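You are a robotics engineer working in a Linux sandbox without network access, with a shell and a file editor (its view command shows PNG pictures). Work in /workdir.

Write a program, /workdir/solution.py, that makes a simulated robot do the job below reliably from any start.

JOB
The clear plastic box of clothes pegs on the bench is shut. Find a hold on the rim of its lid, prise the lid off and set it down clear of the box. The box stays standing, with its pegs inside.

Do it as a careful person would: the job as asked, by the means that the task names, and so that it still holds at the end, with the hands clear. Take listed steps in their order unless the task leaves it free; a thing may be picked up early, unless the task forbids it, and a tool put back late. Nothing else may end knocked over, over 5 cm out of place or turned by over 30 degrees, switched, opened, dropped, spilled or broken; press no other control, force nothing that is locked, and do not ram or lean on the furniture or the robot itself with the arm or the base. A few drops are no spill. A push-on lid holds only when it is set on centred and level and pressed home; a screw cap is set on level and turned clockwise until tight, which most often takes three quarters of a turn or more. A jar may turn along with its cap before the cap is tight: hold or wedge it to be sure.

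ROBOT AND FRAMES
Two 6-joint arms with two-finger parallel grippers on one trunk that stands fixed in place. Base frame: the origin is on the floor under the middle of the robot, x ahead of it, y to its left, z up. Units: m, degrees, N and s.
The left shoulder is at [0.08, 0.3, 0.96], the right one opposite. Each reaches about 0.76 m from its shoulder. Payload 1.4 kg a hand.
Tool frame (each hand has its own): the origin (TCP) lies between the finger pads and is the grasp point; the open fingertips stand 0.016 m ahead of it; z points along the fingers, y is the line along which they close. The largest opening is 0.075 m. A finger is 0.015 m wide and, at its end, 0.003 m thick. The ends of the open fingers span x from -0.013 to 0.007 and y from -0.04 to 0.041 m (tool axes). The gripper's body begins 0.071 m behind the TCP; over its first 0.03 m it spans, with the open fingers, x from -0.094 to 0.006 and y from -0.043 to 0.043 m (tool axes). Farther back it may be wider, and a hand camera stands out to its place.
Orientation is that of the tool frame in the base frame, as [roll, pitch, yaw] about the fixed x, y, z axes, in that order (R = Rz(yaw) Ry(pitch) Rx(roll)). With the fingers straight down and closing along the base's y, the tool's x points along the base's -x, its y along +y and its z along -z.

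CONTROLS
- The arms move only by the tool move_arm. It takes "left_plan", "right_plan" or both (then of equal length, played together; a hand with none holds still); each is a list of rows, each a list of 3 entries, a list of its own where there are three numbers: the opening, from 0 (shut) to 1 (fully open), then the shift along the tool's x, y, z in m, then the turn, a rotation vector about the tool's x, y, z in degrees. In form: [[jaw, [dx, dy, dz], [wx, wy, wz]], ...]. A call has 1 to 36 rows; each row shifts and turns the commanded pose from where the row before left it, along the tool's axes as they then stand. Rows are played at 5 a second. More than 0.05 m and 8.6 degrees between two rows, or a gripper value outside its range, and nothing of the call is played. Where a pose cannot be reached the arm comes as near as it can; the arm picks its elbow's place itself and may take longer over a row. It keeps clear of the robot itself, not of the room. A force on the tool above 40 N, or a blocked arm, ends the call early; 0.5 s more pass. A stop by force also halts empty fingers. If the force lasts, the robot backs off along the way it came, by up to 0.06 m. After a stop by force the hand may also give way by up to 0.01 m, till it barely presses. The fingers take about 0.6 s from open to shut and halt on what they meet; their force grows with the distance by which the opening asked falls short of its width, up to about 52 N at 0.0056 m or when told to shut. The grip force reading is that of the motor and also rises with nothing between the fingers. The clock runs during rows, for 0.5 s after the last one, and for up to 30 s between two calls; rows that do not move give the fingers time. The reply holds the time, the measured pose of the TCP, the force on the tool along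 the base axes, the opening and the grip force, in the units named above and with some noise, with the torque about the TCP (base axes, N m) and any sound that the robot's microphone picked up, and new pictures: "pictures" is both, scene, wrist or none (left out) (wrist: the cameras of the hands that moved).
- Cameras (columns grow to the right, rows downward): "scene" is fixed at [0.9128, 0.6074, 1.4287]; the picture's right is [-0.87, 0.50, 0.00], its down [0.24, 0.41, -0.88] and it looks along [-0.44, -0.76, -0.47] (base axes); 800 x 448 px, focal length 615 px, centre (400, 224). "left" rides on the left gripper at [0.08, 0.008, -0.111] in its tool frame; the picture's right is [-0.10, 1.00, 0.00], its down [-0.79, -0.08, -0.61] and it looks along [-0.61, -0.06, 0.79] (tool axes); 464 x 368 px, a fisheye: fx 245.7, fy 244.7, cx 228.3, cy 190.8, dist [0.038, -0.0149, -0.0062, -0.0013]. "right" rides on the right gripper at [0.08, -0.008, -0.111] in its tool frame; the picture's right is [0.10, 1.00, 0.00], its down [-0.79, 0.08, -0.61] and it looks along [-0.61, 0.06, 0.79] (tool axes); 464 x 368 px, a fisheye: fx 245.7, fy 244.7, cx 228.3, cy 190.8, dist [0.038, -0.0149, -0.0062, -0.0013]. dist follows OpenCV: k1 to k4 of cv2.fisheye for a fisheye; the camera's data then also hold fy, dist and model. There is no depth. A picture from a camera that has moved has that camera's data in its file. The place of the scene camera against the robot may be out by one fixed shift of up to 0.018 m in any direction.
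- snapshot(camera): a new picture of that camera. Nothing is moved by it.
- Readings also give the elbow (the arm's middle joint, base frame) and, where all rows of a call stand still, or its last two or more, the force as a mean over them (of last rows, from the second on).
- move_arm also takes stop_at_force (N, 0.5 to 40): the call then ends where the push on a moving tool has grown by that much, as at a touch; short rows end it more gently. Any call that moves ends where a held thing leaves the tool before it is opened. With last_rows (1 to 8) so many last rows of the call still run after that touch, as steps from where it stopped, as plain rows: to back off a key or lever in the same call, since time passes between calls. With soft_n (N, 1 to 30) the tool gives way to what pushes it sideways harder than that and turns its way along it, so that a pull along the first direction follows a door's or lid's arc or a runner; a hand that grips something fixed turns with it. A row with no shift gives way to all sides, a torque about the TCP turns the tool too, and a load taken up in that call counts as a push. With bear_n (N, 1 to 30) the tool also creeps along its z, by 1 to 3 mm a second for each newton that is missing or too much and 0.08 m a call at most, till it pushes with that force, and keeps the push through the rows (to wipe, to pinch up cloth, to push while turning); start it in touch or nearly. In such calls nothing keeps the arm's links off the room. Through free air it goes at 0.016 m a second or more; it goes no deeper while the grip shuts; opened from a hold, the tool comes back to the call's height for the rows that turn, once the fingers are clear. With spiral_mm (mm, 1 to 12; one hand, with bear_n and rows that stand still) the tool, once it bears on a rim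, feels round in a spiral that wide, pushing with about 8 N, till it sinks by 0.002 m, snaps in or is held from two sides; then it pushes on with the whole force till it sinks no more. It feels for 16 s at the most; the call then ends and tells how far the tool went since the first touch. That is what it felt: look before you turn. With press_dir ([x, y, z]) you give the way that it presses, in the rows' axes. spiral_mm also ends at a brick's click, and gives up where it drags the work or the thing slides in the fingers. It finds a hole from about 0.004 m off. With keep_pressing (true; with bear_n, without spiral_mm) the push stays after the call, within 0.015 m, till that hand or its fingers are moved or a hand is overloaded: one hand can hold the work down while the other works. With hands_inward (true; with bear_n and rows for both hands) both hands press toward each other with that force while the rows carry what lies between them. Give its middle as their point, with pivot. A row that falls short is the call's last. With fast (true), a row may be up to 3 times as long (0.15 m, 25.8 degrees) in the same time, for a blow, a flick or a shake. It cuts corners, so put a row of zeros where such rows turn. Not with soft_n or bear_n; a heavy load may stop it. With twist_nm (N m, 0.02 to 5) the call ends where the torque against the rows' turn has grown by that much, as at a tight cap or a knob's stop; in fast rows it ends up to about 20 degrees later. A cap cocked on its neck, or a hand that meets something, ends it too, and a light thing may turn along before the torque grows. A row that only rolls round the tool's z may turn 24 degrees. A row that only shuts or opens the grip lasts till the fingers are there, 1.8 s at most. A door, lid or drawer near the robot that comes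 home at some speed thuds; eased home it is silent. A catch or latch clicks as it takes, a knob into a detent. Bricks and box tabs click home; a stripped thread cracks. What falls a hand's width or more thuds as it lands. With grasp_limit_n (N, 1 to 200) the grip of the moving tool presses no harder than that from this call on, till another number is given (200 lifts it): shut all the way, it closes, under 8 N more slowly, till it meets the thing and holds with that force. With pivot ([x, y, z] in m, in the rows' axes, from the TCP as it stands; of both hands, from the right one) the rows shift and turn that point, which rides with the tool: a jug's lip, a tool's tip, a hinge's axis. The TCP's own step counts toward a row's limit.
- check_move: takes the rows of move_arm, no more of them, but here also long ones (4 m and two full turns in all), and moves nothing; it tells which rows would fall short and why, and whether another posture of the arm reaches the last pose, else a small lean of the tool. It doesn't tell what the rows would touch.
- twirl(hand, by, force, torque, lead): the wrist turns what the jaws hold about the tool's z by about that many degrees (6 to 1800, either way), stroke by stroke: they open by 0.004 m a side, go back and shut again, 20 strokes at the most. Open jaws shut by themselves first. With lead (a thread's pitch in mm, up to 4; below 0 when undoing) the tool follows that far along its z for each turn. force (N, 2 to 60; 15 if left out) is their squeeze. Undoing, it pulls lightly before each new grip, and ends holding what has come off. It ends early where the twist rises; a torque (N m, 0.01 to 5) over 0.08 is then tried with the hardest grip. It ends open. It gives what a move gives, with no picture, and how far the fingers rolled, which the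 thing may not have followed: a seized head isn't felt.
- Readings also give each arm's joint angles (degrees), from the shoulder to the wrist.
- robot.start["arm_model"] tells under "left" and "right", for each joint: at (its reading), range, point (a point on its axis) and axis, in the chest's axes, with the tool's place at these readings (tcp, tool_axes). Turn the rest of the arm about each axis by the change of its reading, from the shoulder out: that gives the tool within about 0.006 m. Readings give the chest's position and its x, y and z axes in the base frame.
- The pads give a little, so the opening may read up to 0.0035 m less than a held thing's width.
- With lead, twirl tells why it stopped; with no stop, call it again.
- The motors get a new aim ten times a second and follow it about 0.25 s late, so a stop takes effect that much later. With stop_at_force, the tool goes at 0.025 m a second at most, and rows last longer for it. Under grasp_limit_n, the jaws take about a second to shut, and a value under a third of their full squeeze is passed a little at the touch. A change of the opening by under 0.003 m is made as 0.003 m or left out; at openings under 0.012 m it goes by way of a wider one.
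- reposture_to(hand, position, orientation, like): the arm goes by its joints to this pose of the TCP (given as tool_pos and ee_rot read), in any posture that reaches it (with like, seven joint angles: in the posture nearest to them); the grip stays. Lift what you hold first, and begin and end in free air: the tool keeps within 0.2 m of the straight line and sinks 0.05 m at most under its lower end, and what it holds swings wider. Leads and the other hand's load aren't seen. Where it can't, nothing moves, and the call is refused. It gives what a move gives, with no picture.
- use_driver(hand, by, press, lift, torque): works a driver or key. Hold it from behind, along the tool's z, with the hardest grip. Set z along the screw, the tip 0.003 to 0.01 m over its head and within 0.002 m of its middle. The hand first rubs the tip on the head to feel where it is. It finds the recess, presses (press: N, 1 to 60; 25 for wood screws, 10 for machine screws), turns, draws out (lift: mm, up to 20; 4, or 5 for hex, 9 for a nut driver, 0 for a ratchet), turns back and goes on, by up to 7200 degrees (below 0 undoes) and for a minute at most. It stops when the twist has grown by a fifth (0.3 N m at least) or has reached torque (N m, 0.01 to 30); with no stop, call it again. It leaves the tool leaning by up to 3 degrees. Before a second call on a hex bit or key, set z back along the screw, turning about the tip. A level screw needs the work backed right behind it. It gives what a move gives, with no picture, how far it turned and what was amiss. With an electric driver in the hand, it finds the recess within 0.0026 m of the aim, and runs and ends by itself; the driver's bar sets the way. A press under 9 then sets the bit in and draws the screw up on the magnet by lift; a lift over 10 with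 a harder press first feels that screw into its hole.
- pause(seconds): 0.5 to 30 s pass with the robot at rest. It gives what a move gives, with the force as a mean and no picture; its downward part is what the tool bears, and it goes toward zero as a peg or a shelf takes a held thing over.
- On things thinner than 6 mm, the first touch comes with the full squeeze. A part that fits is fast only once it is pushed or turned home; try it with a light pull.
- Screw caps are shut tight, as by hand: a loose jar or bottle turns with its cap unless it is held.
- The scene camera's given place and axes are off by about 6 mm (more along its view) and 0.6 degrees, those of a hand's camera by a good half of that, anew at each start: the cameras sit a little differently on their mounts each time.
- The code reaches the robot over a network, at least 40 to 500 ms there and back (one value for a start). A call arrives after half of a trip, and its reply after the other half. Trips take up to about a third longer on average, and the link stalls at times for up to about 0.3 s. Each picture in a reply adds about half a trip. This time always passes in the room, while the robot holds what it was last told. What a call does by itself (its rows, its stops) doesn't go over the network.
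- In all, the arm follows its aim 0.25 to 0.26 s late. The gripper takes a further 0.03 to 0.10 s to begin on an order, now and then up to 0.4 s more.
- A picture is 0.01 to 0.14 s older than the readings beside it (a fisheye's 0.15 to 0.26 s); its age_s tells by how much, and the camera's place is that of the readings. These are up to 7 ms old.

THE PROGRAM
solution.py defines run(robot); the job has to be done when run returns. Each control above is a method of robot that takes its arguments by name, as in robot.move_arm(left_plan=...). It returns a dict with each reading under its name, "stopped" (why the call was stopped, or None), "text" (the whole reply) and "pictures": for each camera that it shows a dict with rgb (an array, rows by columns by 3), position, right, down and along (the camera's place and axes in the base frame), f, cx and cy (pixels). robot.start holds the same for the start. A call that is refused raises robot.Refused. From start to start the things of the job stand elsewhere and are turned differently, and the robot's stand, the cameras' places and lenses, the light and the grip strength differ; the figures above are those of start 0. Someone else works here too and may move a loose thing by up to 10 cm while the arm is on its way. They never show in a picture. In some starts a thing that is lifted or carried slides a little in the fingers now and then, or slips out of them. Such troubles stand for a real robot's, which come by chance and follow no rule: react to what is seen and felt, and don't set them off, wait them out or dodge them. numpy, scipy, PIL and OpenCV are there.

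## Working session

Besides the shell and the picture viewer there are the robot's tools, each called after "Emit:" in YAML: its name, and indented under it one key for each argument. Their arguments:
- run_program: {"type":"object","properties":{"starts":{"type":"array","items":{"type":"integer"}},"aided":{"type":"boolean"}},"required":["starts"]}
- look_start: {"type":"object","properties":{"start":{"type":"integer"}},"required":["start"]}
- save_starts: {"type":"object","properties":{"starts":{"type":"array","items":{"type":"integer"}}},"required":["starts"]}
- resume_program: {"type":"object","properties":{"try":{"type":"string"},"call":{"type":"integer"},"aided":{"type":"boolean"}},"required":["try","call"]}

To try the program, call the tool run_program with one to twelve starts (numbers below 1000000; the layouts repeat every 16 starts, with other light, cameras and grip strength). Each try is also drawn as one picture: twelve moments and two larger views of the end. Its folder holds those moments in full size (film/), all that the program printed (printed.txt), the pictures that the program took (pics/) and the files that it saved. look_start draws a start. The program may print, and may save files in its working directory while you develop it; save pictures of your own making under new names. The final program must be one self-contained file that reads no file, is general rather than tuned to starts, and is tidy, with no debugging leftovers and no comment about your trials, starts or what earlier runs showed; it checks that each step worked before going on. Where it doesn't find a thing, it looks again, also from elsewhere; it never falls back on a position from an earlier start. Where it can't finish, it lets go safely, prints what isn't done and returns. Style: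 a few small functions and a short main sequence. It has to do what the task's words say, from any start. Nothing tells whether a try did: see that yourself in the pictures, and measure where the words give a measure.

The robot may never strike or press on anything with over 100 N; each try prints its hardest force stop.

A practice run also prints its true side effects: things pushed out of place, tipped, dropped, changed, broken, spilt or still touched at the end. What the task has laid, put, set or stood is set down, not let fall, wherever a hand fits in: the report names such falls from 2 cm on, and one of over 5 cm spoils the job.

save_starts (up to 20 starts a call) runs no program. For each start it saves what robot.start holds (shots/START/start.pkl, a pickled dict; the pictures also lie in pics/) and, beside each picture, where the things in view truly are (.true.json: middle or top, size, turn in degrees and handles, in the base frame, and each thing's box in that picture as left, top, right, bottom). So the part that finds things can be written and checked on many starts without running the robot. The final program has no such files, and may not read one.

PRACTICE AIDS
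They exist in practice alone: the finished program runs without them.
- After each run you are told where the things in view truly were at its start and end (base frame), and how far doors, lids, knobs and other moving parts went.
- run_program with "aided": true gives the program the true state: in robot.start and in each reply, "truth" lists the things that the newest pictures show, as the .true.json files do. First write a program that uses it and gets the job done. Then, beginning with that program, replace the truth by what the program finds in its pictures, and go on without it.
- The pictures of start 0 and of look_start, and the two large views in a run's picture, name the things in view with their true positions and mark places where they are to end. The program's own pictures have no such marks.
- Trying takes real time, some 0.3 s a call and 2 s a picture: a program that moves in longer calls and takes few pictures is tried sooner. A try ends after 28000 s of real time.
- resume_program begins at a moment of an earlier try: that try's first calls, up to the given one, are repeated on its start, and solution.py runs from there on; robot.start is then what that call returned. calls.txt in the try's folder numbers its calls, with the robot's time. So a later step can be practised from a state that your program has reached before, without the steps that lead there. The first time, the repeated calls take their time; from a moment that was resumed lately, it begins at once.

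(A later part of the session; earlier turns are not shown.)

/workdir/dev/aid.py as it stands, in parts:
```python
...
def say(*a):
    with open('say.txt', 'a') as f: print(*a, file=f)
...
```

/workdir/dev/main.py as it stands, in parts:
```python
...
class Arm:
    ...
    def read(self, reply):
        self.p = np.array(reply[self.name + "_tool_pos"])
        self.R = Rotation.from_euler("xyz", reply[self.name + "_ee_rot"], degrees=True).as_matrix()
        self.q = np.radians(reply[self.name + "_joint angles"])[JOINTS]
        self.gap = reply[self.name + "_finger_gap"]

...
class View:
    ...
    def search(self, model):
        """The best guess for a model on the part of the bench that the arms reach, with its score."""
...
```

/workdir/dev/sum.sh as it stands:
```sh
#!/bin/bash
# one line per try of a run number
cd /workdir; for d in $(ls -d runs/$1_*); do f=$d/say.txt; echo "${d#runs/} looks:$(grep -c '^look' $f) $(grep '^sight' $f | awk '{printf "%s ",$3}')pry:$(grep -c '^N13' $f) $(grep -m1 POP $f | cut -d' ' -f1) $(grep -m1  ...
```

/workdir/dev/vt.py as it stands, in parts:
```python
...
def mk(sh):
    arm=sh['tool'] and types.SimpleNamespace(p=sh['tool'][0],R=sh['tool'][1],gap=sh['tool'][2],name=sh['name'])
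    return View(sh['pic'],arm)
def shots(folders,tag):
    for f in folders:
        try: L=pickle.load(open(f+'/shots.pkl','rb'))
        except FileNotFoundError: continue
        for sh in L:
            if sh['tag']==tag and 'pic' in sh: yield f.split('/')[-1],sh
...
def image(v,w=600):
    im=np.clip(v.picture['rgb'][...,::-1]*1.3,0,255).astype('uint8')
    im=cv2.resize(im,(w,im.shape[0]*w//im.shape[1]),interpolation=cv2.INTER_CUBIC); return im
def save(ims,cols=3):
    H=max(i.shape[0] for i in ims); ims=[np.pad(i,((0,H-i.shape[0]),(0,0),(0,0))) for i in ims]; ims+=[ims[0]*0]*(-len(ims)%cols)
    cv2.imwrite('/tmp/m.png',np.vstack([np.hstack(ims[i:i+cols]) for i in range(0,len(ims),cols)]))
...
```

Emit:
run_program:
  starts: [20008,20009,20010,20011,20012,20013,20014,20015]

```text
start 20008: the program ran to its end; ended at 62 s after 38 calls; force stops 0; side effects: none; picture: runs/036_start20008/film.png
truly, at the start (base frame, m): storage box middle [0.581, 0.037, 0.897], turned -166.0 degrees; clothes peg middle [0.521, 0.07, 0.844], turned -79.0 degrees; peg jaw middle [0.527, 0.067, 0.844], turned to -0.0 degrees (shut 0.0, open 14.0); clothes peg middle [0.544, 0.079, 0.844], turned -77.0 degrees; peg jaw middle [0.551, 0.075, 0.844], turned to -0.0 degrees (shut 0.0, open 14.0); clothes peg middle [0.569, 0.078, 0.844], turned -75.0 degrees; peg jaw middle [0.575, 0.075, 0.844], turned to -0.0 degrees (shut 0.0, open 14.0); clothes peg middle [0.592, 0.087, 0.844], turned -73.0 degrees; peg jaw middle [0.598, 0.084, 0.844], turned to -0.0 degrees (shut 0.0, open 14.0); clothes peg middle [0.614, 0.096, 0.844], turned -80.0 degrees; peg jaw middle [0.62, 0.092, 0.844], turned to -0.0 degrees (shut 0.0, open 14.0); clothes peg middle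 [0.542, -0.016, 0.844], turned -81.0 degrees; peg jaw middle [0.548, -0.02, 0.844], turned to -0.0 degrees (shut 0.0, open 14.0); clothes peg middle [0.567, -0.017, 0.844], turned -79.0 degrees; storage box lid middle [0.581, 0.037, 0.96], turned -166.0 degrees; peg jaw middle [0.573, -0.02, 0.844], turned to -0.0 degrees (shut 0.0, open 14.0)
truly, at the end (base frame, m): storage box middle [0.577, 0.043, 0.897], turned -171.0 degrees; storage box lid middle [0.575, 0.346, 0.842], turned -92.0 degrees; clothes peg middle [0.519, 0.08, 0.844], turned -83.0 degrees; peg jaw middle [0.525, 0.076, 0.844], turned to -0.0 degrees (shut 0.0, open 14.0); clothes peg middle [0.543, 0.087, 0.844], turned -82.0 degrees; peg jaw middle [0.549, 0.084, 0.844], turned to -0.0 degrees (shut 0.0, open 14.0); clothes peg middle [0.567, 0.085, 0.844], turned -79.0 degrees; peg jaw middle [0.574, 0.082, 0.844], turned to -0.0 degrees (shut 0.0, open 14.0); clothes peg middle [0.591, 0.092, 0.844], turned -77.0 degrees; peg jaw middle [0.597, 0.089, 0.844], turned to -0.0 degrees (shut 0.0, open 14.0); clothes peg middle [0.614, 0.099, 0.844], turned -84.0 degrees; peg jaw middle [0.62, 0.095, 0.844], turned to -0.0 degrees (shut 0.0, open 14.0)
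truly, parts that move: peg jaw turns from 0 (shut) to 14 (open) degrees: -0 at the start, -0 to -0 on the way, -0 at the end; peg jaw turns from 0 (shut) to 14 (open) degrees: -0 at the start, -0 to -0 on the way, -0 at the end; peg jaw turns from 0 (shut) to 14 (open) degrees: -0 at the start, -0 to -0 on the way, -0 at the end; peg jaw turns from 0 (shut) to 14 (open) degrees: -0 at the start, -0 to -0 on the way, -0 at the end; peg jaw turns from 0 (shut) to 14 (open) degrees: -0 at the start, -0 to -0 on the way, -0 at the end; peg jaw turns from 0 (shut) to 14 (open) degrees: -0 at the start, -0 to -0 on the way, -0 at the end; peg jaw turns from 0 (shut) to 14 (open) degrees: -0 at the start, -0 to -0 on the way, -0 at the end; peg jaw turns from 0 (shut) to 14 (open) degrees: -0 at the start, -0 to -0 on the way, -0 at the end
Done: the lid lies on the bench, clear of the box.

start 20009: the program ran to its end; ended at 72 s after 40 calls; force stops 0; side effects: none; picture: runs/036_start20009/film.png
truly, at the start (base frame, m): storage box middle [0.583, 0.19, 0.897], turned -33.0 degrees; peg jaw middle [0.516, 0.181, 0.844], turned to -0.0 degrees (shut 0.0, open 14.0); clothes peg middle [0.517, 0.174, 0.844], turned 53.0 degrees; peg jaw middle [0.569, 0.263, 0.844], turned to -0.0 degrees (shut 0.0, open 14.0); clothes peg middle [0.572, 0.256, 0.844], turned 60.0 degrees; peg jaw middle [0.537, 0.17, 0.844], turned to -0.0 degrees (shut 0.0, open 14.0); clothes peg middle [0.539, 0.164, 0.844], turned 60.0 degrees; peg jaw middle [0.586, 0.245, 0.844], turned to -0.0 degrees (shut 0.0, open 14.0); clothes peg middle [0.588, 0.238, 0.844], turned 58.0 degrees; peg jaw middle [0.559, 0.16, 0.844], turned to -0.0 degrees (shut 0.0,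 open 14.0); clothes peg middle [0.561, 0.153, 0.844], turned 58.0 degrees; peg jaw middle [0.608, 0.234, 0.844], turned to -0.0 degrees (shut 0.0, open 14.0); storage box lid middle [0.583, 0.19, 0.96], turned -33.0 degrees; clothes peg middle [0.61, 0.227, 0.844], turned 56.0 degrees; peg jaw middle [0.576, 0.142, 0.844], turned to -0.0 degrees (shut 0.0, open 14.0); clothes peg middle [0.578, 0.135, 0.844], turned 56.0 degrees
truly, at the end (base frame, m): storage box middle [0.583, 0.163, 0.897], turned -55.0 degrees; peg jaw middle [0.518, 0.179, 0.844], turned to -0.0 degrees (shut 0.0, open 14.0); clothes peg middle [0.517, 0.172, 0.844], turned 32.0 degrees; peg jaw middle [0.533, 0.161, 0.844], turned to -0.0 degrees (shut 0.0, open 14.0); peg jaw middle [0.598, 0.235, 0.844], turned to -0.0 degrees (shut 0.0, open 14.0); clothes peg middle [0.533, 0.154, 0.844], turned 39.0 degrees; clothes peg middle [0.598, 0.228, 0.844], turned 38.0 degrees; peg jaw middle [0.55, 0.143, 0.844], turned to -0.0 degrees (shut 0.0, open 14.0); peg jaw middle [0.607, 0.212, 0.844], turned to -0.0 degrees (shut 0.0, open 14.0); clothes peg middle [0.607, 0.205, 0.844], turned 37.0 degrees; clothes peg middle [0.55, 0.136, 0.844], turned 37.0 degrees; peg jaw middle [0.624, 0.194, 0.844], turned to -0.0 degrees (shut 0.0, open 14.0); peg jaw middle [0.559, 0.12, 0.844], turned to -0.0 degrees (shut 0.0, open 14.0); clothes peg middle [0.623, 0.187, 0.844], turned 35.0 degrees; clothes peg middle [0.558, 0.113, 0.844], turned 35.0 degrees; storage box lid middle [0.599, 0.519, 0.842], turned 15.0 degrees
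truly, parts that move: peg jaw turns from 0 (shut) to 14 (open) degrees: -0 at the start, -0 to -0 on the way, -0 at the end; peg jaw turns from 0 (shut) to 14 (open) degrees: -0 at the start, -0 to -0 on the way, -0 at the end; peg jaw turns from 0 (shut) to 14 (open) degrees: -0 at the start, -0 to -0 on the way, -0 at the end; peg jaw turns from 0 (shut) to 14 (open) degrees: -0 at the start, -0 to -0 on the way, -0 at the end; peg jaw turns from 0 (shut) to 14 (open) degrees: -0 at the start, -0 to -0 on the way, -0 at the end; peg jaw turns from 0 (shut) to 14 (open) degrees: -0 at the start, -0 to -0 on the way, -0 at the end; peg jaw turns from 0 (shut) to 14 (open) degrees: -0 at the start, -0 to -0 on the way, -0 at the end; peg jaw turns from 0 (shut) to 14 (open) degrees: -0 at the start, -0 to -0 on the way, -0 at the end
Done: the lid lies on the bench, clear of the box.

start 20010: the program ran to its end; ended at 65 s after 38 calls; force stops 0; side effects: none; picture: runs/036_start20010/film.png
truly, at the start (base frame, m): storage box middle [0.617, -0.063, 0.897], turned 98.0 degrees; peg jaw middle [0.571, -0.121, 0.844], turned to -0.0 degrees (shut 0.0, open 14.0); clothes peg middle [0.575, -0.115, 0.844], turned -169.0 degrees; peg jaw middle [0.574, -0.097, 0.844], turned to -0.0 degrees (shut 0.0, open 14.0); clothes peg middle [0.578, -0.09, 0.844], turned -171.0 degrees; peg jaw middle [0.567, -0.073, 0.844], turned to -0.0 degrees (shut 0.0, open 14.0); clothes peg middle [0.571, -0.067, 0.844], turned -173.0 degrees; peg jaw middle [0.561, -0.05, 0.844], turned to -0.0 degrees (shut 0.0, open 14.0); clothes peg middle [0.565, -0.044, 0.844], turned -175.0 degrees; peg jaw middle [0.564, -0.025, 0.844], turned to -0.0 degrees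 (shut 0.0, open 14.0); clothes peg middle [0.568, -0.019, 0.844], turned -177.0 degrees; storage box lid middle [0.617, -0.063, 0.96], turned 98.0 degrees; peg jaw middle [0.668, -0.108, 0.844], turned to -0.0 degrees (shut 0.0, open 14.0); clothes peg middle [0.672, -0.102, 0.844], turned -175.0 degrees; peg jaw middle [0.662, -0.085, 0.844], turned to -0.0 degrees (shut 0.0, open 14.0); clothes peg middle [0.666, -0.079, 0.844], turned -168.0 degrees
truly, at the end (base frame, m): storage box middle [0.616, -0.063, 0.897], turned 91.0 degrees; storage box lid middle [0.598, 0.265, 0.842], turned -175.0 degrees; peg jaw middle [0.563, -0.116, 0.844], turned to -0.0 degrees (shut 0.0, open 14.0); clothes peg middle [0.567, -0.11, 0.844], turned -176.0 degrees; peg jaw middle [0.569, -0.092, 0.844], turned to -0.0 degrees (shut 0.0, open 14.0); clothes peg middle [0.573, -0.086, 0.844], turned -178.0 degrees; peg jaw middle [0.565, -0.068, 0.844], turned to -0.0 degrees (shut 0.0, open 14.0); clothes peg middle [0.57, -0.062, 0.844], turned -180.0 degrees; peg jaw middle [0.562, -0.043, 0.844], turned to -0.0 degrees (shut 0.0, open 14.0); clothes peg middle [0.566, -0.038, 0.844], turned 179.0 degrees; peg jaw middle [0.661, -0.115, 0.844], turned to -0.0 degrees (shut 0.0, open 14.0)
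truly, parts that move: peg jaw turns from 0 (shut) to 14 (open) degrees: -0 at the start, -0 to -0 on the way, -0 at the end; peg jaw turns from 0 (shut) to 14 (open) degrees: -0 at the start, -0 to -0 on the way, -0 at the end; peg jaw turns from 0 (shut) to 14 (open) degrees: -0 at the start, -0 to -0 on the way, -0 at the end; peg jaw turns from 0 (shut) to 14 (open) degrees: -0 at the start, -0 to -0 on the way, -0 at the end; peg jaw turns from 0 (shut) to 14 (open) degrees: -0 at the start, -0 to -0 on the way, -0 at the end; peg jaw turns from 0 (shut) to 14 (open) degrees: -0 at the start, -0 to -0 on the way, -0 at the end; peg jaw turns from 0 (shut) to 14 (open) degrees: -0 at the start, -0 to -0 on the way, -0 at the end; peg jaw turns from 0 (shut) to 14 (open) degrees: -0 at the start, -0 to -0 on the way, -0 at the end
Done: the lid lies on the bench, clear of the box.

start 20011: the program ran to its end; ended at 73 s after 38 calls; force stops 0; side effects: none; picture: runs/036_start20011/film.png
truly, at the start (base frame, m): storage box middle [0.663, -0.084, 0.897], turned -87.0 degrees; clothes peg middle [0.619, -0.136, 0.844], turned 0.0 degrees; peg jaw middle [0.624, -0.131, 0.844], turned to -0.0 degrees (shut 0.0, open 14.0); clothes peg middle [0.615, -0.112, 0.844], turned 2.0 degrees; peg jaw middle [0.619, -0.107, 0.844], turned to -0.0 degrees (shut 0.0, open 14.0); clothes peg middle [0.62, -0.088, 0.844], turned 4.0 degrees; peg jaw middle [0.624, -0.082, 0.844], turned to -0.0 degrees (shut 0.0, open 14.0); clothes peg middle [0.616, -0.064, 0.844], turned 6.0 degrees; peg jaw middle [0.62, -0.058, 0.844], turned to -0.0 degrees (shut 0.0, open 14.0); clothes peg middle [0.612, -0.04, 0.844], turned -1.0 degrees; peg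 jaw middle [0.616, -0.035, 0.844], turned to -0.0 degrees (shut 0.0, open 14.0); storage box lid middle [0.663, -0.084, 0.96], turned -87.0 degrees; clothes peg middle [0.708, -0.132, 0.844], turned -2.0 degrees; peg jaw middle [0.713, -0.127, 0.844], turned to -0.0 degrees (shut 0.0, open 14.0); clothes peg middle [0.713, -0.108, 0.844], turned 0.0 degrees; peg jaw middle [0.717, -0.103, 0.844], turned to -0.0 degrees (shut 0.0, open 14.0)
truly, at the end (base frame, m): storage box middle [0.647, -0.093, 0.897], turned -93.0 degrees; clothes peg middle [0.598, -0.143, 0.844], turned -5.0 degrees; storage box lid middle [0.669, 0.226, 0.842], turned -2.0 degrees; peg jaw middle [0.603, -0.138, 0.844], turned to -0.0 degrees (shut 0.0, open 14.0); clothes peg middle [0.596, -0.118, 0.844], turned -3.0 degrees; peg jaw middle [0.601, -0.113, 0.844], turned to -0.0 degrees (shut 0.0, open 14.0); clothes peg middle [0.603, -0.094, 0.844], turned -1.0 degrees; peg jaw middle [0.608, -0.088, 0.844], turned to -0.0 degrees (shut 0.0, open 14.0); clothes peg middle [0.601, -0.069, 0.844], turned 1.0 degrees; peg jaw middle [0.606, -0.064, 0.844], turned to -0.0 degrees (shut 0.0, open 14.0); clothes peg middle [0.688, -0.147, 0.844], turned -8.0 degrees
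truly, parts that move: peg jaw turns from 0 (shut) to 14 (open) degrees: -0 at the start, -0 to -0 on the way, -0 at the end; peg jaw turns from 0 (shut) to 14 (open) degrees: -0 at the start, -0 to -0 on the way, -0 at the end; peg jaw turns from 0 (shut) to 14 (open) degrees: -0 at the start, -0 to -0 on the way, -0 at the end; peg jaw turns from 0 (shut) to 14 (open) degrees: -0 at the start, -0 to -0 on the way, -0 at the end; peg jaw turns from 0 (shut) to 14 (open) degrees: -0 at the start, -0 to -0 on the way, -0 at the end; peg jaw turns from 0 (shut) to 14 (open) degrees: -0 at the start, -0 to -0 on the way, -0 at the end; peg jaw turns from 0 (shut) to 14 (open) degrees: -0 at the start, -0 to -0 on the way, -0 at the end; peg jaw turns from 0 (shut) to 14 (open) degrees: -0 at the start, -0 to -0 on the way, -0 at the end
Done: the lid lies on the bench, clear of the box.

start 20012: the program ran to its end; ended at 76 s after 37 calls; force stops 0; side effects: none; picture: runs/036_start20012/film.png
truly, at the start (base frame, m): storage box middle [0.593, 0.051, 0.897], turned -151.0 degrees; clothes peg middle [0.547, 0.081, 0.844], turned -61.0 degrees; peg jaw middle [0.553, 0.08, 0.844], turned to -0.0 degrees (shut 0.0, open 14.0); clothes peg middle [0.527, 0.067, 0.844], turned -64.0 degrees; peg jaw middle [0.533, 0.065, 0.844], turned to -0.0 degrees (shut 0.0, open 14.0); clothes peg middle [0.57, 0.088, 0.844], turned -59.0 degrees; peg jaw middle [0.577, 0.087, 0.844], turned to -0.0 degrees (shut 0.0, open 14.0); clothes peg middle [0.59, 0.102, 0.844], turned -57.0 degrees; peg jaw middle [0.597, 0.101, 0.844], turned to -0.0 degrees (shut 0.0, open 14.0); clothes peg middle [0.61, 0.116, 0.844], turned -64.0 degrees; peg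 jaw middle [0.617, 0.115, 0.844], turned to -0.0 degrees (shut 0.0, open 14.0); storage box lid middle [0.593, 0.051, 0.96], turned -151.0 degrees; clothes peg middle [0.57, -0.011, 0.844], turned -66.0 degrees; peg jaw middle [0.577, -0.013, 0.844], turned to -0.0 degrees (shut 0.0, open 14.0); clothes peg middle [0.594, -0.004, 0.844], turned -64.0 degrees; peg jaw middle [0.601, -0.006, 0.844], turned to -0.0 degrees (shut 0.0, open 14.0)
truly, at the end (base frame, m): storage box middle [0.59, 0.041, 0.897], turned -163.0 degrees; storage box lid middle [0.605, 0.415, 0.842], turned -115.0 degrees; clothes peg middle [0.527, 0.069, 0.844], turned -75.0 degrees; peg jaw middle [0.533, 0.066, 0.844], turned to -0.0 degrees (shut 0.0, open 14.0); clothes peg middle [0.549, 0.08, 0.844], turned -73.0 degrees; peg jaw middle [0.556, 0.077, 0.844], turned to -0.0 degrees (shut 0.0, open 14.0); clothes peg middle [0.574, 0.081, 0.844], turned -71.0 degrees; peg jaw middle [0.581, 0.079, 0.844], turned to -0.0 degrees (shut 0.0, open 14.0); clothes peg middle [0.596, 0.091, 0.844], turned -69.0 degrees; peg jaw middle [0.603, 0.089, 0.844], turned to -0.0 degrees (shut 0.0, open 14.0); clothes peg middle [0.619, 0.102, 0.844], turned -76.0 degrees; peg jaw middle [0.625, 0.099, 0.844], turned to -0.0 degrees (shut 0.0, open 14.0); clothes peg middle [0.554, -0.017, 0.844], turned -77.0 degrees
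truly, parts that move: peg jaw turns from 0 (shut) to 14 (open) degrees: -0 at the start, -0 to -0 on the way, -0 at the end; peg jaw turns from 0 (shut) to 14 (open) degrees: -0 at the start, -0 to -0 on the way, -0 at the end; peg jaw turns from 0 (shut) to 14 (open) degrees: -0 at the start, -0 to -0 on the way, -0 at the end; peg jaw turns from 0 (shut) to 14 (open) degrees: -0 at the start, -0 to -0 on the way, -0 at the end; peg jaw turns from 0 (shut) to 14 (open) degrees: -0 at the start, -0 to -0 on the way, -0 at the end; peg jaw turns from 0 (shut) to 14 (open) degrees: -0 at the start, -0 to -0 on the way, -0 at the end; peg jaw turns from 0 (shut) to 14 (open) degrees: -0 at the start, -0 to -0 on the way, -0 at the end; peg jaw turns from 0 (shut) to 14 (open) degrees: -0 at the start, -0 to -0 on the way, -0 at the end
Done: the lid lies on the bench, clear of the box.

start 20013: the program ran to its end; ended at 61 s after 37 calls; force stops 0; side effects: none; picture: runs/036_start20013/film.png
truly, at the start (base frame, m): storage box middle [0.597, 0.148, 0.897], turned 178.0 degrees; clothes peg middle [0.549, 0.196, 0.844], turned -95.0 degrees; peg jaw middle [0.554, 0.191, 0.844], turned to -0.0 degrees (shut 0.0, open 14.0); clothes peg middle [0.573, 0.198, 0.844], turned -93.0 degrees; peg jaw middle [0.578, 0.193, 0.844], turned to -0.0 degrees (shut 0.0, open 14.0); clothes peg middle [0.597, 0.191, 0.844], turned -91.0 degrees; peg jaw middle [0.602, 0.187, 0.844], turned to -0.0 degrees (shut 0.0, open 14.0); clothes peg middle [0.545, 0.108, 0.844], turned -98.0 degrees; clothes peg middle [0.621, 0.193, 0.844], turned -89.0 degrees; peg jaw middle [0.55, 0.102, 0.844], turned to -0.0 degrees (shut 0.0, open 14.0); peg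 jaw middle [0.627, 0.189, 0.844], turned to -0.0 degrees (shut 0.0, open 14.0); storage box lid middle [0.597, 0.148, 0.96], turned 178.0 degrees; clothes peg middle [0.569, 0.1, 0.844], turned -95.0 degrees; clothes peg middle [0.645, 0.195, 0.844], turned -96.0 degrees; peg jaw middle [0.574, 0.095, 0.844], turned to -0.0 degrees (shut 0.0, open 14.0); peg jaw middle [0.65, 0.19, 0.844], turned to -0.0 degrees (shut 0.0, open 14.0)
truly, at the end (base frame, m): storage box middle [0.599, 0.145, 0.897], turned -178.0 degrees; clothes peg middle [0.546, 0.19, 0.844], turned -91.0 degrees; peg jaw middle [0.552, 0.185, 0.844], turned to -0.0 degrees (shut 0.0, open 14.0); clothes peg middle [0.571, 0.194, 0.844], turned -89.0 degrees; peg jaw middle [0.576, 0.189, 0.844], turned to -0.0 degrees (shut 0.0, open 14.0); clothes peg middle [0.595, 0.188, 0.844], turned -86.0 degrees; peg jaw middle [0.601, 0.184, 0.844], turned to -0.0 degrees (shut 0.0, open 14.0); clothes peg middle [0.619, 0.192, 0.844], turned -84.0 degrees; peg jaw middle [0.625, 0.188, 0.844], turned to -0.0 degrees (shut 0.0, open 14.0); clothes peg middle [0.55, 0.1, 0.844], turned -93.0 degrees; peg jaw middle [0.555, 0.095, 0.844], turned to -0.0 degrees (shut 0.0, open 14.0); clothes peg middle [0.643, 0.196, 0.844], turned -91.0 degrees; peg jaw middle [0.648, 0.191, 0.844], turned to -0.0 degrees (shut 0.0, open 14.0); storage box lid middle [0.637, -0.192, 0.842], turned 89.0 degrees; clothes peg middle [0.574, 0.095, 0.844], turned -91.0 degrees; peg jaw middle [0.58, 0.09, 0.844], turned to -0.0 degrees (shut 0.0, open 14.0)
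truly, parts that move: peg jaw turns from 0 (shut) to 14 (open) degrees: -0 at the start, -0 to -0 on the way, -0 at the end; peg jaw turns from 0 (shut) to 14 (open) degrees: -0 at the start, -0 to -0 on the way, -0 at the end; peg jaw turns from 0 (shut) to 14 (open) degrees: -0 at the start, -0 to -0 on the way, -0 at the end; peg jaw turns from 0 (shut) to 14 (open) degrees: -0 at the start, -0 to -0 on the way, -0 at the end; peg jaw turns from 0 (shut) to 14 (open) degrees: -0 at the start, -0 to -0 on the way, -0 at the end; peg jaw turns from 0 (shut) to 14 (open) degrees: -0 at the start, -0 to -0 on the way, -0 at the end; peg jaw turns from 0 (shut) to 14 (open) degrees: -0 at the start, -0 to -0 on the way, -0 at the end; peg jaw turns from 0 (shut) to 14 (open) degrees: -0 at the start, -0 to -0 on the way, -0 at the end
Done: the lid lies on the bench, clear of the box.

start 20014: the program ran to its end; ended at 69 s after 38 calls; force stops 0; side effects: none; picture: runs/036_start20014/film.png
truly, at the start (base frame, m): storage box middle [0.605, -0.108, 0.897], turned -38.0 degrees; clothes peg middle [0.538, -0.119, 0.844], turned 49.0 degrees; peg jaw middle [0.537, -0.112, 0.844], turned to -0.0 degrees (shut 0.0, open 14.0); peg jaw middle [0.557, -0.124, 0.844], turned to -0.0 degrees (shut 0.0, open 14.0); clothes peg middle [0.559, -0.131, 0.844], turned 56.0 degrees; peg jaw middle [0.594, -0.156, 0.844], turned to -0.0 degrees (shut 0.0, open 14.0); peg jaw middle [0.578, -0.136, 0.844], turned to -0.0 degrees (shut 0.0, open 14.0); clothes peg middle [0.58, -0.143, 0.844], turned 54.0 degrees; clothes peg middle [0.595, -0.163, 0.844], turned 52.0 degrees; peg jaw middle [0.615, -0.168, 0.844], turned to -0.0 degrees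 (shut 0.0, open 14.0); clothes peg middle [0.616, -0.175, 0.844], turned 50.0 degrees; storage box lid middle [0.605, -0.108, 0.96], turned -38.0 degrees; peg jaw middle [0.612, -0.054, 0.844], turned to -0.0 degrees (shut 0.0, open 14.0); clothes peg middle [0.614, -0.061, 0.844], turned 53.0 degrees; peg jaw middle [0.597, -0.034, 0.844], turned to -0.0 degrees (shut 0.0, open 14.0); clothes peg middle [0.599, -0.041, 0.844], turned 55.0 degrees
truly, at the end (base frame, m): storage box middle [0.601, -0.097, 0.897], turned -25.0 degrees; peg jaw middle [0.536, -0.115, 0.844], turned to -0.0 degrees (shut 0.0, open 14.0); clothes peg middle [0.538, -0.122, 0.844], turned 61.0 degrees; peg jaw middle [0.558, -0.123, 0.844], turned to -0.0 degrees (shut 0.0, open 14.0); clothes peg middle [0.561, -0.129, 0.844], turned 68.0 degrees; peg jaw middle [0.581, -0.131, 0.844], turned to -0.0 degrees (shut 0.0, open 14.0); clothes peg middle [0.585, -0.137, 0.844], turned 66.0 degrees; storage box lid middle [0.656, -0.409, 0.842], turned -87.0 degrees; peg jaw middle [0.601, -0.146, 0.844], turned to -0.0 degrees (shut 0.0, open 14.0); clothes peg middle [0.604, -0.153, 0.844], turned 65.0 degrees; peg jaw middle [0.625, -0.154, 0.844], turned to -0.0 degrees (shut 0.0, open 14.0); clothes peg middle [0.627, -0.161, 0.844], turned 62.0 degrees
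truly, parts that move: peg jaw turns from 0 (shut) to 14 (open) degrees: -0 at the start, -0 to -0 on the way, -0 at the end; peg jaw turns from 0 (shut) to 14 (open) degrees: -0 at the start, -0 to -0 on the way, -0 at the end; peg jaw turns from 0 (shut) to 14 (open) degrees: -0 at the start, -0 to -0 on the way, -0 at the end; peg jaw turns from 0 (shut) to 14 (open) degrees: -0 at the start, -0 to -0 on the way, -0 at the end; peg jaw turns from 0 (shut) to 14 (open) degrees: -0 at the start, -0 to -0 on the way, -0 at the end; peg jaw turns from 0 (shut) to 14 (open) degrees: -0 at the start, -0 to -0 on the way, -0 at the end; peg jaw turns from 0 (shut) to 14 (open) degrees: -0 at the start, -0 to -0 on the way, -0 at the end; peg jaw turns from 0 (shut) to 14 (open) degrees: -0 at the start, -0 to -0 on the way, -0 at the end
Done: the lid lies on the bench, clear of the box.

start 20015: the program ran to its end; ended at 68 s after 38 calls; force stops 0; side effects: none; picture: runs/036_start20015/film.png
truly, at the start (base frame, m): storage box middle [0.56, 0.026, 0.897], turned 0.0 degrees; peg jaw middle [0.509, 0.079, 0.844], turned to -0.0 degrees (shut 0.0, open 14.0); clothes peg middle [0.514, 0.075, 0.844], turned 93.0 degrees; peg jaw middle [0.533, 0.073, 0.844], turned to -0.0 degrees (shut 0.0, open 14.0); clothes peg middle [0.538, 0.069, 0.844], turned 91.0 degrees; peg jaw middle [0.557, 0.076, 0.844], turned to -0.0 degrees (shut 0.0, open 14.0); clothes peg middle [0.562, 0.072, 0.844], turned 89.0 degrees; peg jaw middle [0.581, 0.079, 0.844], turned to -0.0 degrees (shut 0.0, open 14.0); clothes peg middle [0.586, 0.075, 0.844], turned 87.0 degrees; peg jaw middle [0.508, -0.018, 0.844], turned to -0.0 degrees (shut 0.0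, open 14.0); clothes peg middle [0.514, -0.023, 0.844], turned 87.0 degrees; peg jaw middle [0.605, 0.073, 0.844], turned to -0.0 degrees (shut 0.0, open 14.0); peg jaw middle [0.532, -0.016, 0.844], turned to -0.0 degrees (shut 0.0, open 14.0); clothes peg middle [0.61, 0.068, 0.844], turned 85.0 degrees; clothes peg middle [0.538, -0.02, 0.844], turned 93.0 degrees; storage box lid middle [0.56, 0.026, 0.96], turned 0.0 degrees
truly, at the end (base frame, m): storage box middle [0.551, 0.029, 0.897], turned 2.0 degrees; storage box lid middle [0.619, -0.347, 0.842], turned -89.0 degrees; peg jaw middle [0.498, 0.081, 0.844], turned to -0.0 degrees (shut 0.0, open 14.0); clothes peg middle [0.504, 0.077, 0.844], turned 94.0 degrees; peg jaw middle [0.523, 0.076, 0.844], turned to -0.0 degrees (shut 0.0, open 14.0); clothes peg middle [0.528, 0.072, 0.844], turned 92.0 degrees; peg jaw middle [0.547, 0.08, 0.844], turned to -0.0 degrees (shut 0.0, open 14.0); clothes peg middle [0.553, 0.075, 0.844], turned 90.0 degrees; peg jaw middle [0.571, 0.083, 0.844], turned to -0.0 degrees (shut 0.0, open 14.0); clothes peg middle [0.576, 0.079, 0.844], turned 88.0 degrees; peg jaw middle [0.596, 0.078, 0.844], turned to -0.0 degrees (shut 0.0, open 14.0); clothes peg middle [0.601, 0.073, 0.844], turned 86.0 degrees; peg jaw middle [0.501, -0.017, 0.844], turned to -0.0 degrees (shut 0.0, open 14.0); clothes peg middle [0.506, -0.021, 0.844], turned 88.0 degrees; peg jaw middle [0.525, -0.014, 0.844], turned to -0.0 degrees (shut 0.0, open 14.0); clothes peg middle [0.53, -0.018, 0.844], turned 95.0 degrees
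truly, parts that move: peg jaw turns from 0 (shut) to 14 (open) degrees: -0 at the start, -0 to -0 on the way, -0 at the end; peg jaw turns from 0 (shut) to 14 (open) degrees: -0 at the start, -0 to -0 on the way, -0 at the end; peg jaw turns from 0 (shut) to 14 (open) degrees: -0 at the start, -0 to -0 on the way, -0 at the end; peg jaw turns from 0 (shut) to 14 (open) degrees: -0 at the start, -0 to -0 on the way, -0 at the end; peg jaw turns from 0 (shut) to 14 (open) degrees: -0 at the start, -0 to -0 on the way, -0 at the end; peg jaw turns from 0 (shut) to 14 (open) degrees: -0 at the start, -0 to -0 on the way, -0 at the end; peg jaw turns from 0 (shut) to 14 (open) degrees: -0 at the start, -0 to -0 on the way, -0 at the end; peg jaw turns from 0 (shut) to 14 (open) degrees: -0 at the start, -0 to -0 on the way, -0 at the end
Done: the lid lies on the bench, clear of the box.
```

```bash
cd /workdir; dev/sum.sh 036; for s in 20009 20012 20014; do echo == $s; cut -c1-150 runs/036_start$s/say.txt | grep -v "^look"; done; ls runs/036_start20009 runs/036_start20009/pics
```

```text
036_start20008 looks:2 s0.84 s0.70 pry:1 N19 -2 [0. 0.] w0.236 left like:0.14 gap 12.8 lid [552. 358. 839.] yaw 88 t1 s0.83 clear 0.081 
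036_start20009 looks:2 s0.78 s0.66 pry:1 N19 -35 [ 0. -61.] like:0.06 gap 12.8 lid [612. 546. 842.] yaw 13 t1 s0.57 clear 0.094 
036_start20010 looks:2 s0.83 s0.68 pry:1 N19 -5 [0. 0.] w0.184 left like:-0.0 gap 12.8 lid [616. 268. 842.] yaw 2 t2 s0.69 clear 0.117 
036_start20011 looks:2 s0.85 s0.70 pry:1 N13 -6 [-40. 0.] like:0.06 gap 12.7 lid [676. 215. 841.] yaw 174 t1 s0.84 clear 0.108 
036_start20012 looks:2 s0.84 s0.64 pry:1 N13 -17 [0. 0.] w0.236 left like:0.1 gap 12.8 lid [606. 423. 839.] yaw 64 t1 s0.83 clear 0.108 
036_start20013 looks:2 s0.85 s0.72 pry:1 N13 8 [0. 0.] w0.236 right like:-0.02 gap 12.6 lid [ 654. -214. 840.] yaw 87 t1 s0.78 clear 0.114 
036_start20014 looks:2 s0.85 s0.63 pry:1 N19 17 [0. 0.] w0.236 right like:-0.0 gap 12.9 lid [ 644. -398. 847.] yaw 92 t0 s0.68 clear 0.090 
036_start20015 looks:2 s0.83 s0.73 pry:1 N19 0 [0. 0.] w0.236 right like:-0.01 gap 13.0 lid [ 639. -351. 837.] yaw 93 t2 s0.88 clear 0.171 
== 20009
sight left s0.78 eat [583. 196.] 147 tilt[-3.  -0.1] dz-16
short gap 44.9 off [-2.  2. -4.]  
pinched gap 12.8 off [19. -9.  9.]  
slid -35 [  0. -61.] w0.184 left gap 12.5  
sight right s0.66 eat [590. 142.] 108 tilt[1.2 1.7] dz-3
short gap 12.5 off [-2. -1.  2.]  
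N7 U0 g59 n-90 t-22 z940 lean 5.9 gap 58.9/0 F 7,4,-3 B 7,3  
N5 U5 g59 n-90 t-21 z944 lean 6.0 gap 59.2/1 F 5,-7,7 B 6,6  
N5 U7 g59 n-91 t-20 z952 lean 5.8 gap 59.2/2 F 5,-6,7 B 5,6  
N13 U8 g64 n-89 t-22 z955 lean 5.9 gap 63.2/0 F 12,-5,9 B 14,8  
N19 U11 g68 n-86 t-23 z960 lean 6.3 gap 68.4/2 F 18,5,10 B 18,9 POP  heard: pop
N0 U0 g68 n-91 t-20 z954 lean 6.0 gap 68.1/0 F 2,8,-2 B 2,1 POP 
slid 35 [ 0. 61.] w0.184 left gap 12.8  
before left s0.60 eat [576. 166.] 129 tilt[-2.7 -5. ] dz-29
lifted gap 12.8 off [  1.  -1. -26.]  
likeness 0.06
low gap 12.8 off [-10.   4.   4.]  
lid [612. 546. 842.] yaw 13 t1 s0.57 clear 0.094
== 20012
sight left s0.84 eat [588.  53.] 210 tilt[-1.6 -3. ] dz11
short gap 45.1 off [-4.  0. -6.]  
pinched gap 13.0 off [ 13. -17.   3.]  
slid -17 [0. 0.] w0.236 left gap 12.8  
sight right s0.64 eat [588.  54.] 186 tilt[ 1.2 -0.2] dz6
short gap 12.8 off [-4. -0. -1.]  
N7 U0 g59 n-114 t-21 z937 lean 5.6 gap 59.2/0 F 6,4,-1 B 7,1  
N5 U5 g59 n-115 t-19 z948 lean 5.8 gap 59.2/1 F 5,-4,6 B 4,4  
N5 U7 g59 n-116 t-19 z952 lean 5.7 gap 59.0/0 F 5,6,6 B 7,7  
N13 U7 g64 n-113 t-20 z956 lean 5.7 gap 65.1/1 F 11,-1,7 B 12,6 POP  heard: pop
N0 U0 g64 n-117 t-16 z951 lean 5.8 gap 64.9/1 F 1,1,-0 B 0,-1 POP 
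slid 17 [0. 0.] w0.236 left gap 12.8  
before left s0.65 eat [577.  49.] 201 tilt[-3.8 -4.4] dz10
lifted gap 12.8 off [  1.  -3. -27.]  
likeness 0.1
low gap 12.8 off [-4.  2.  8.]  
lid [606. 423. 839.] yaw 64 t1 s0.83 clear 0.108
== 20014
sight right s0.85 eat [ 598. -105.] 145 tilt[-0.9 -2.7] dz16
short gap 44.9 off [-2. -1. -2.]  
pinched gap 12.9 off [14. 16. -1.]  
slid 17 [0. 0.] w0.236 right gap 12.9  
sight left s0.63 eat [ 580. -107.] 162 tilt[ 0.7 -6.9] dz-4
short gap 12.9 off [-5. -1. -4.]  
N7 U0 g59 n-108 t-22 z934 lean 5.3 gap 58.9/0 F 6,3,0 B 7,2  
N5 U5 g59 n-109 t-21 z943 lean 5.4 gap 59.3/1 F 6,-6,7 B 3,4  
N5 U7 g59 n-108 t-22 z952 lean 5.2 gap 59.3/2 F 6,-6,9 B 4,6  
N13 U7 g64 n-104 t-22 z955 lean 5.7 gap 64.4/0 F 13,3,5 B 13,7  
N19 U9 g68 n-101 t-23 z958 lean 6.0 gap 68.6/2 F 18,3,7 B 18,8 POP  heard: pop
N0 U0 g68 n-111 t-21 z951 lean 5.8 gap 68.3/0 F 0,1,-0 B 3,-1 POP 
slid -17 [0. 0.] w0.236 right gap 12.9  
before right s0.68 eat [592. -98.] 157 tilt[-1.1 -1.7] dz20
lifted gap 12.9 off [ -2.   2. -21.]  
likeness -0.0
low gap 12.9 off [-1.  3.  5.]  
lid [ 644. -398.  847.] yaw 92 t0 s0.68 clear 0.090
runs/036_start20009:
calls.txt
film
film.png
pics
printed.txt
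say.txt
shots.pkl
solution.py

runs/036_start20009/pics:
000_left.json
000_left.png
000_right.json
000_right.png
000_scene.json
000_scene.png
002_scene.json
002_scene.png
003_left.json
003_left.png
004_right.json
004_right.png
007_left.json
007_left.png
017_right.json
017_right.png
037_left.json
037_left.png
040_left.json
040_left.png
048_scene.json
048_scene.png
049_left.json
049_left.png
050_right.json
050_right.png
```

View /workdir/runs/036_start20009/film.png

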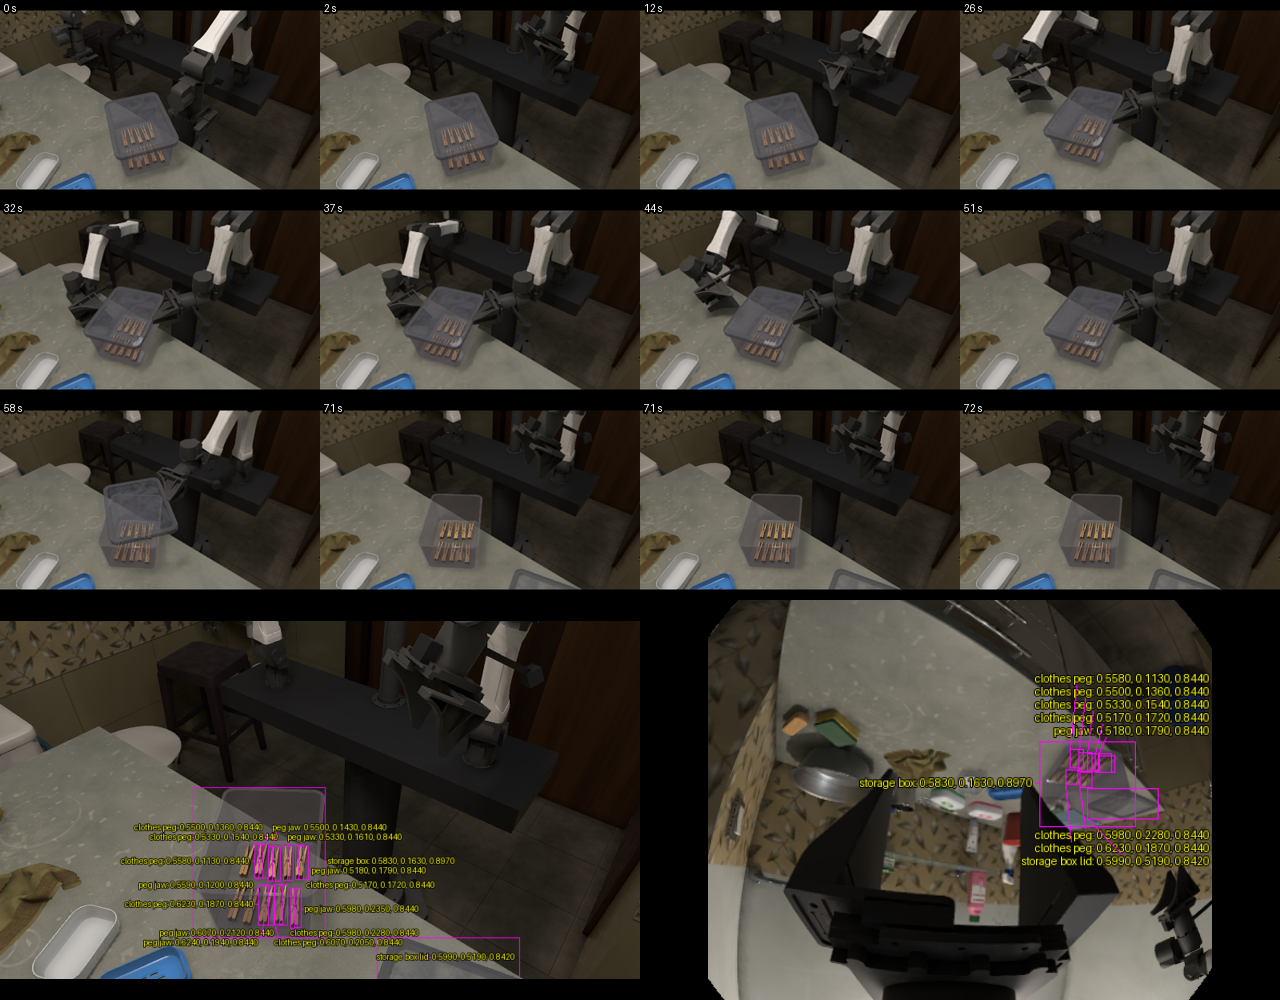

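```bash
cd /workdir && cat > dev/t28.py <<'EOF'
from vt import *
ims=[]
for f,sh in shots(sys.argv[1:],'before'):
    v=mk(sh); im=image(v,600); cv2.putText(im,f,(5,15),0,.5,(0,255,255),1); ims.append(im)
save(ims[:3],3)
EOF
python3 dev/t28.py runs/036_start20009 runs/036_start20012 runs/035_start20000; for d in runs/035_* runs/036_*; do echo $d $(grep -m1 '^sight' $d/say.txt | cut -d' ' -f2,4-7) '|' $(grep -m1 '^slid' $d/say.txt | cut -d' ' -f2) '|' $(grep '^sight' $d/say.txt | sed -n 2p| cut -d' ' -f4-7) '|' $(grep -m1 '^before' $d/say.txt | cut -d' ' -f3-7); done
```

```text
runs/035_start20000 left eat [628. -65.] 122 | -31 | eat [600. -64.] 91 | s0.64 eat [618. -62.] 117
runs/035_start20001 right eat [623. | 9 | eat [586. | s0.64 eat [620. -6.]
runs/035_start20002 left eat [596. 160.] 104 | 0 | eat [584. 111.] 102 | s0.60 eat [585. 155.] 95
runs/035_start20003 right eat [556. -79.] 168 | 0 | eat [552. -76.] 171 | s0.63 eat [542. -83.] 175
runs/035_start20004 left eat [589. -83.] 112 | -24 | eat [573. -83.] 88 | s0.62 eat [588. -79.] 104
runs/035_start20005 right eat [581. -13.] 61 | 21 | eat [575. -5.] | s0.63 eat [574. -8.]
runs/035_start20006 left eat [617. -19.] 112 | -17 | eat [606. -20.] 92 | s0.61 eat [611. -23.] 105
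runs/035_start20007 left eat [ 671. -103.] | 0 | eat [643. -90.] 84 | s0.68 eat [ 662. -110.]
runs/036_start20008 left eat [584. 37.] | -2 | eat [591. 50.] | s0.61 eat [577. 42.]
runs/036_start20009 left eat [583. 196.] 147 | -35 | eat [590. 142.] 108 | s0.60 eat [576. 166.] 129
runs/036_start20010 left eat [621. -63.] 96 | -5 | eat [609. -64.] 89 | s0.62 eat [621. -63.] 89
runs/036_start20011 left eat [676. -90.] 94 | -6 | eat [615. -81.] 86 | s0.65 eat [659. -89.] 92
runs/036_start20012 left eat [588. 53.] | -17 | eat [588. 54.] | s0.65 eat [577. 49.]
runs/036_start20013 right eat [588. 147.] 180 | 8 | eat [591. 146.] 187 | s0.67 eat [593. 141.] 181
runs/036_start20014 right eat [ 598. -105.] | 17 | eat [ 580. -107.] | s0.68 eat [592. -98.] 157
runs/036_start20015 right eat [553. 25.] | 0 | eat [568. 31.] | s0.67 eat [548. 23.]
```

View /tmp/m.png

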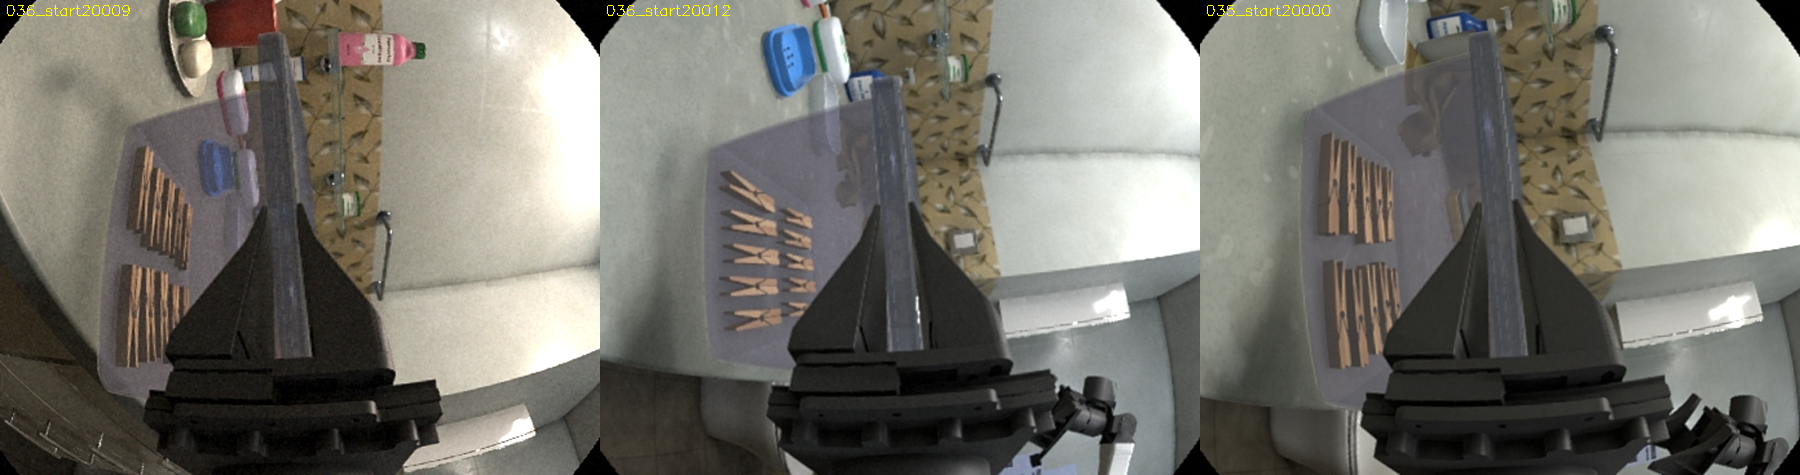

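```bash
cd /workdir && cat > dev/resid.py <<'EOF'
import re,glob,sys
rows=[]
for d in sorted(glob.glob('runs/0[23456789]*')):
    if d[5:8]<(sys.argv[1] if len(sys.argv)>1 else '028'): continue
    try: L=open(d+'/say.txt').read().split('\n')
    except: continue
    n=int(d.split('start')[1].split('_')[0])
    def yaw(l):
        m=re.search(r'eat \[ *(-?\d+)\. +(-?\d+)\.\] (-?\d+)',l); return m and tuple(map(int,m.groups()))
    def box(l):
        m=re.search(r'box \[(-?\d+), (-?\d+), \d+\] (-?\d+)',l); return m and tuple(map(int,m.groups()))
    sl=[l for l in L if l.startswith('slid')]
    if len(sl)<2: continue
    if box(L[0]): a,p,b=box(L[0]),box([l for l in L if l.startswith('pinched')][0]),box(sl[1])
    else:
        bf=[l for l in L if l.startswith('before')]
        if not bf: continue
        a,p,b=yaw([l for l in L if l.startswith('sight')][0]),None,yaw(bf[0])
    if a and b: rows.append((n%16,d[5:8],sl[0].split()[1],p and (p[2]-a[2]+90)%180-90,(b[0]-a[0],b[1]-a[1],(b[2]-a[2]+90)%180-90)))
for k in range(16):
    R=[r for r in rows if r[0]==k]
    if R: print(k,'turn',R[0][2],'pinch',[r[3] for r in R if r[3] is not None],'resid',[r[4] for r in R])
EOF
python3 dev/resid.py
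```

```text
0 turn -33 pinch [-3] resid [(-5, -3, -7), (0, -11, -13), (-10, 3, -5)]
1 turn 11 pinch [1, 1, 1, 2] resid [(2, 2, 5), (0, -7, 1), (2, 1, 5), (3, 0, 5), (2, 0, 6), (-3, -7, 3)]
2 turn -1 pinch [1, -2, 1] resid [(2, -5, 8), (-4, 2, 2), (0, -17, -4), (-4, 3, 2), (-11, -5, -9)]
3 turn 0 pinch [1, 1] resid [(-5, 2, 2), (-8, -8, 3), (-8, 5, 4), (-14, -4, 7)]
4 turn -21 pinch [-3, -2, -3] resid [(-7, -4, -10), (0, 4, -4), (-1, 0, -7), (-1, 0, -7), (-1, 4, -8)]
5 turn 21 pinch [2] resid [(0, 20, 13), (-6, 1, 6), (-8, 17, 19), (-7, 5, 6)]
6 turn -17 pinch [-2, -2, -2] resid [(2, -3, -6), (-4, 7, -2), (1, -6, -5), (-19, 4, -11), (1, -5, -7), (-6, -4, -7)]
7 turn 0 pinch [-1] resid [(-11, -13, -5), (-10, -2, -5), (-9, -7, -2)]
8 turn -3 pinch [-1, -2] resid [(-17, 9, -13), (0, -80, -8), (-8, 13, 1), (-5, 3, -5), (-7, 5, -1)]
9 turn -33 pinch [-1, -1, -2] resid [(6, -7, -7), (0, -4, -13), (5, -9, -11), (7, -11, -12), (-7, -30, -18)]
10 turn -5 pinch [0] resid [(-1, 10, -8), (-2, -3, -3), (0, 0, -7)]
11 turn -4 pinch [-2, -3] resid [(-14, -3, -4), (-12, -1, -3), (-17, -3, -7), (-17, 1, -2)]
12 turn -17 pinch [] resid [(-5, -7, -6), (-4, -8, -5), (-11, -4, -9)]
13 turn 9 pinch [0, 0, 0] resid [(1, -3, 5), (0, -9, 5), (-1, -7, 5), (5, -6, 1)]
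14 turn 17 pinch [1] resid [(1, 14, 10), (-7, 0, 9), (-6, 7, 12)]
15 turn 0 pinch [0, 0, 0] resid [(-8, 11, 3), (-6, 1, 2), (-7, 0, 2), (-5, -2, 0)]
```

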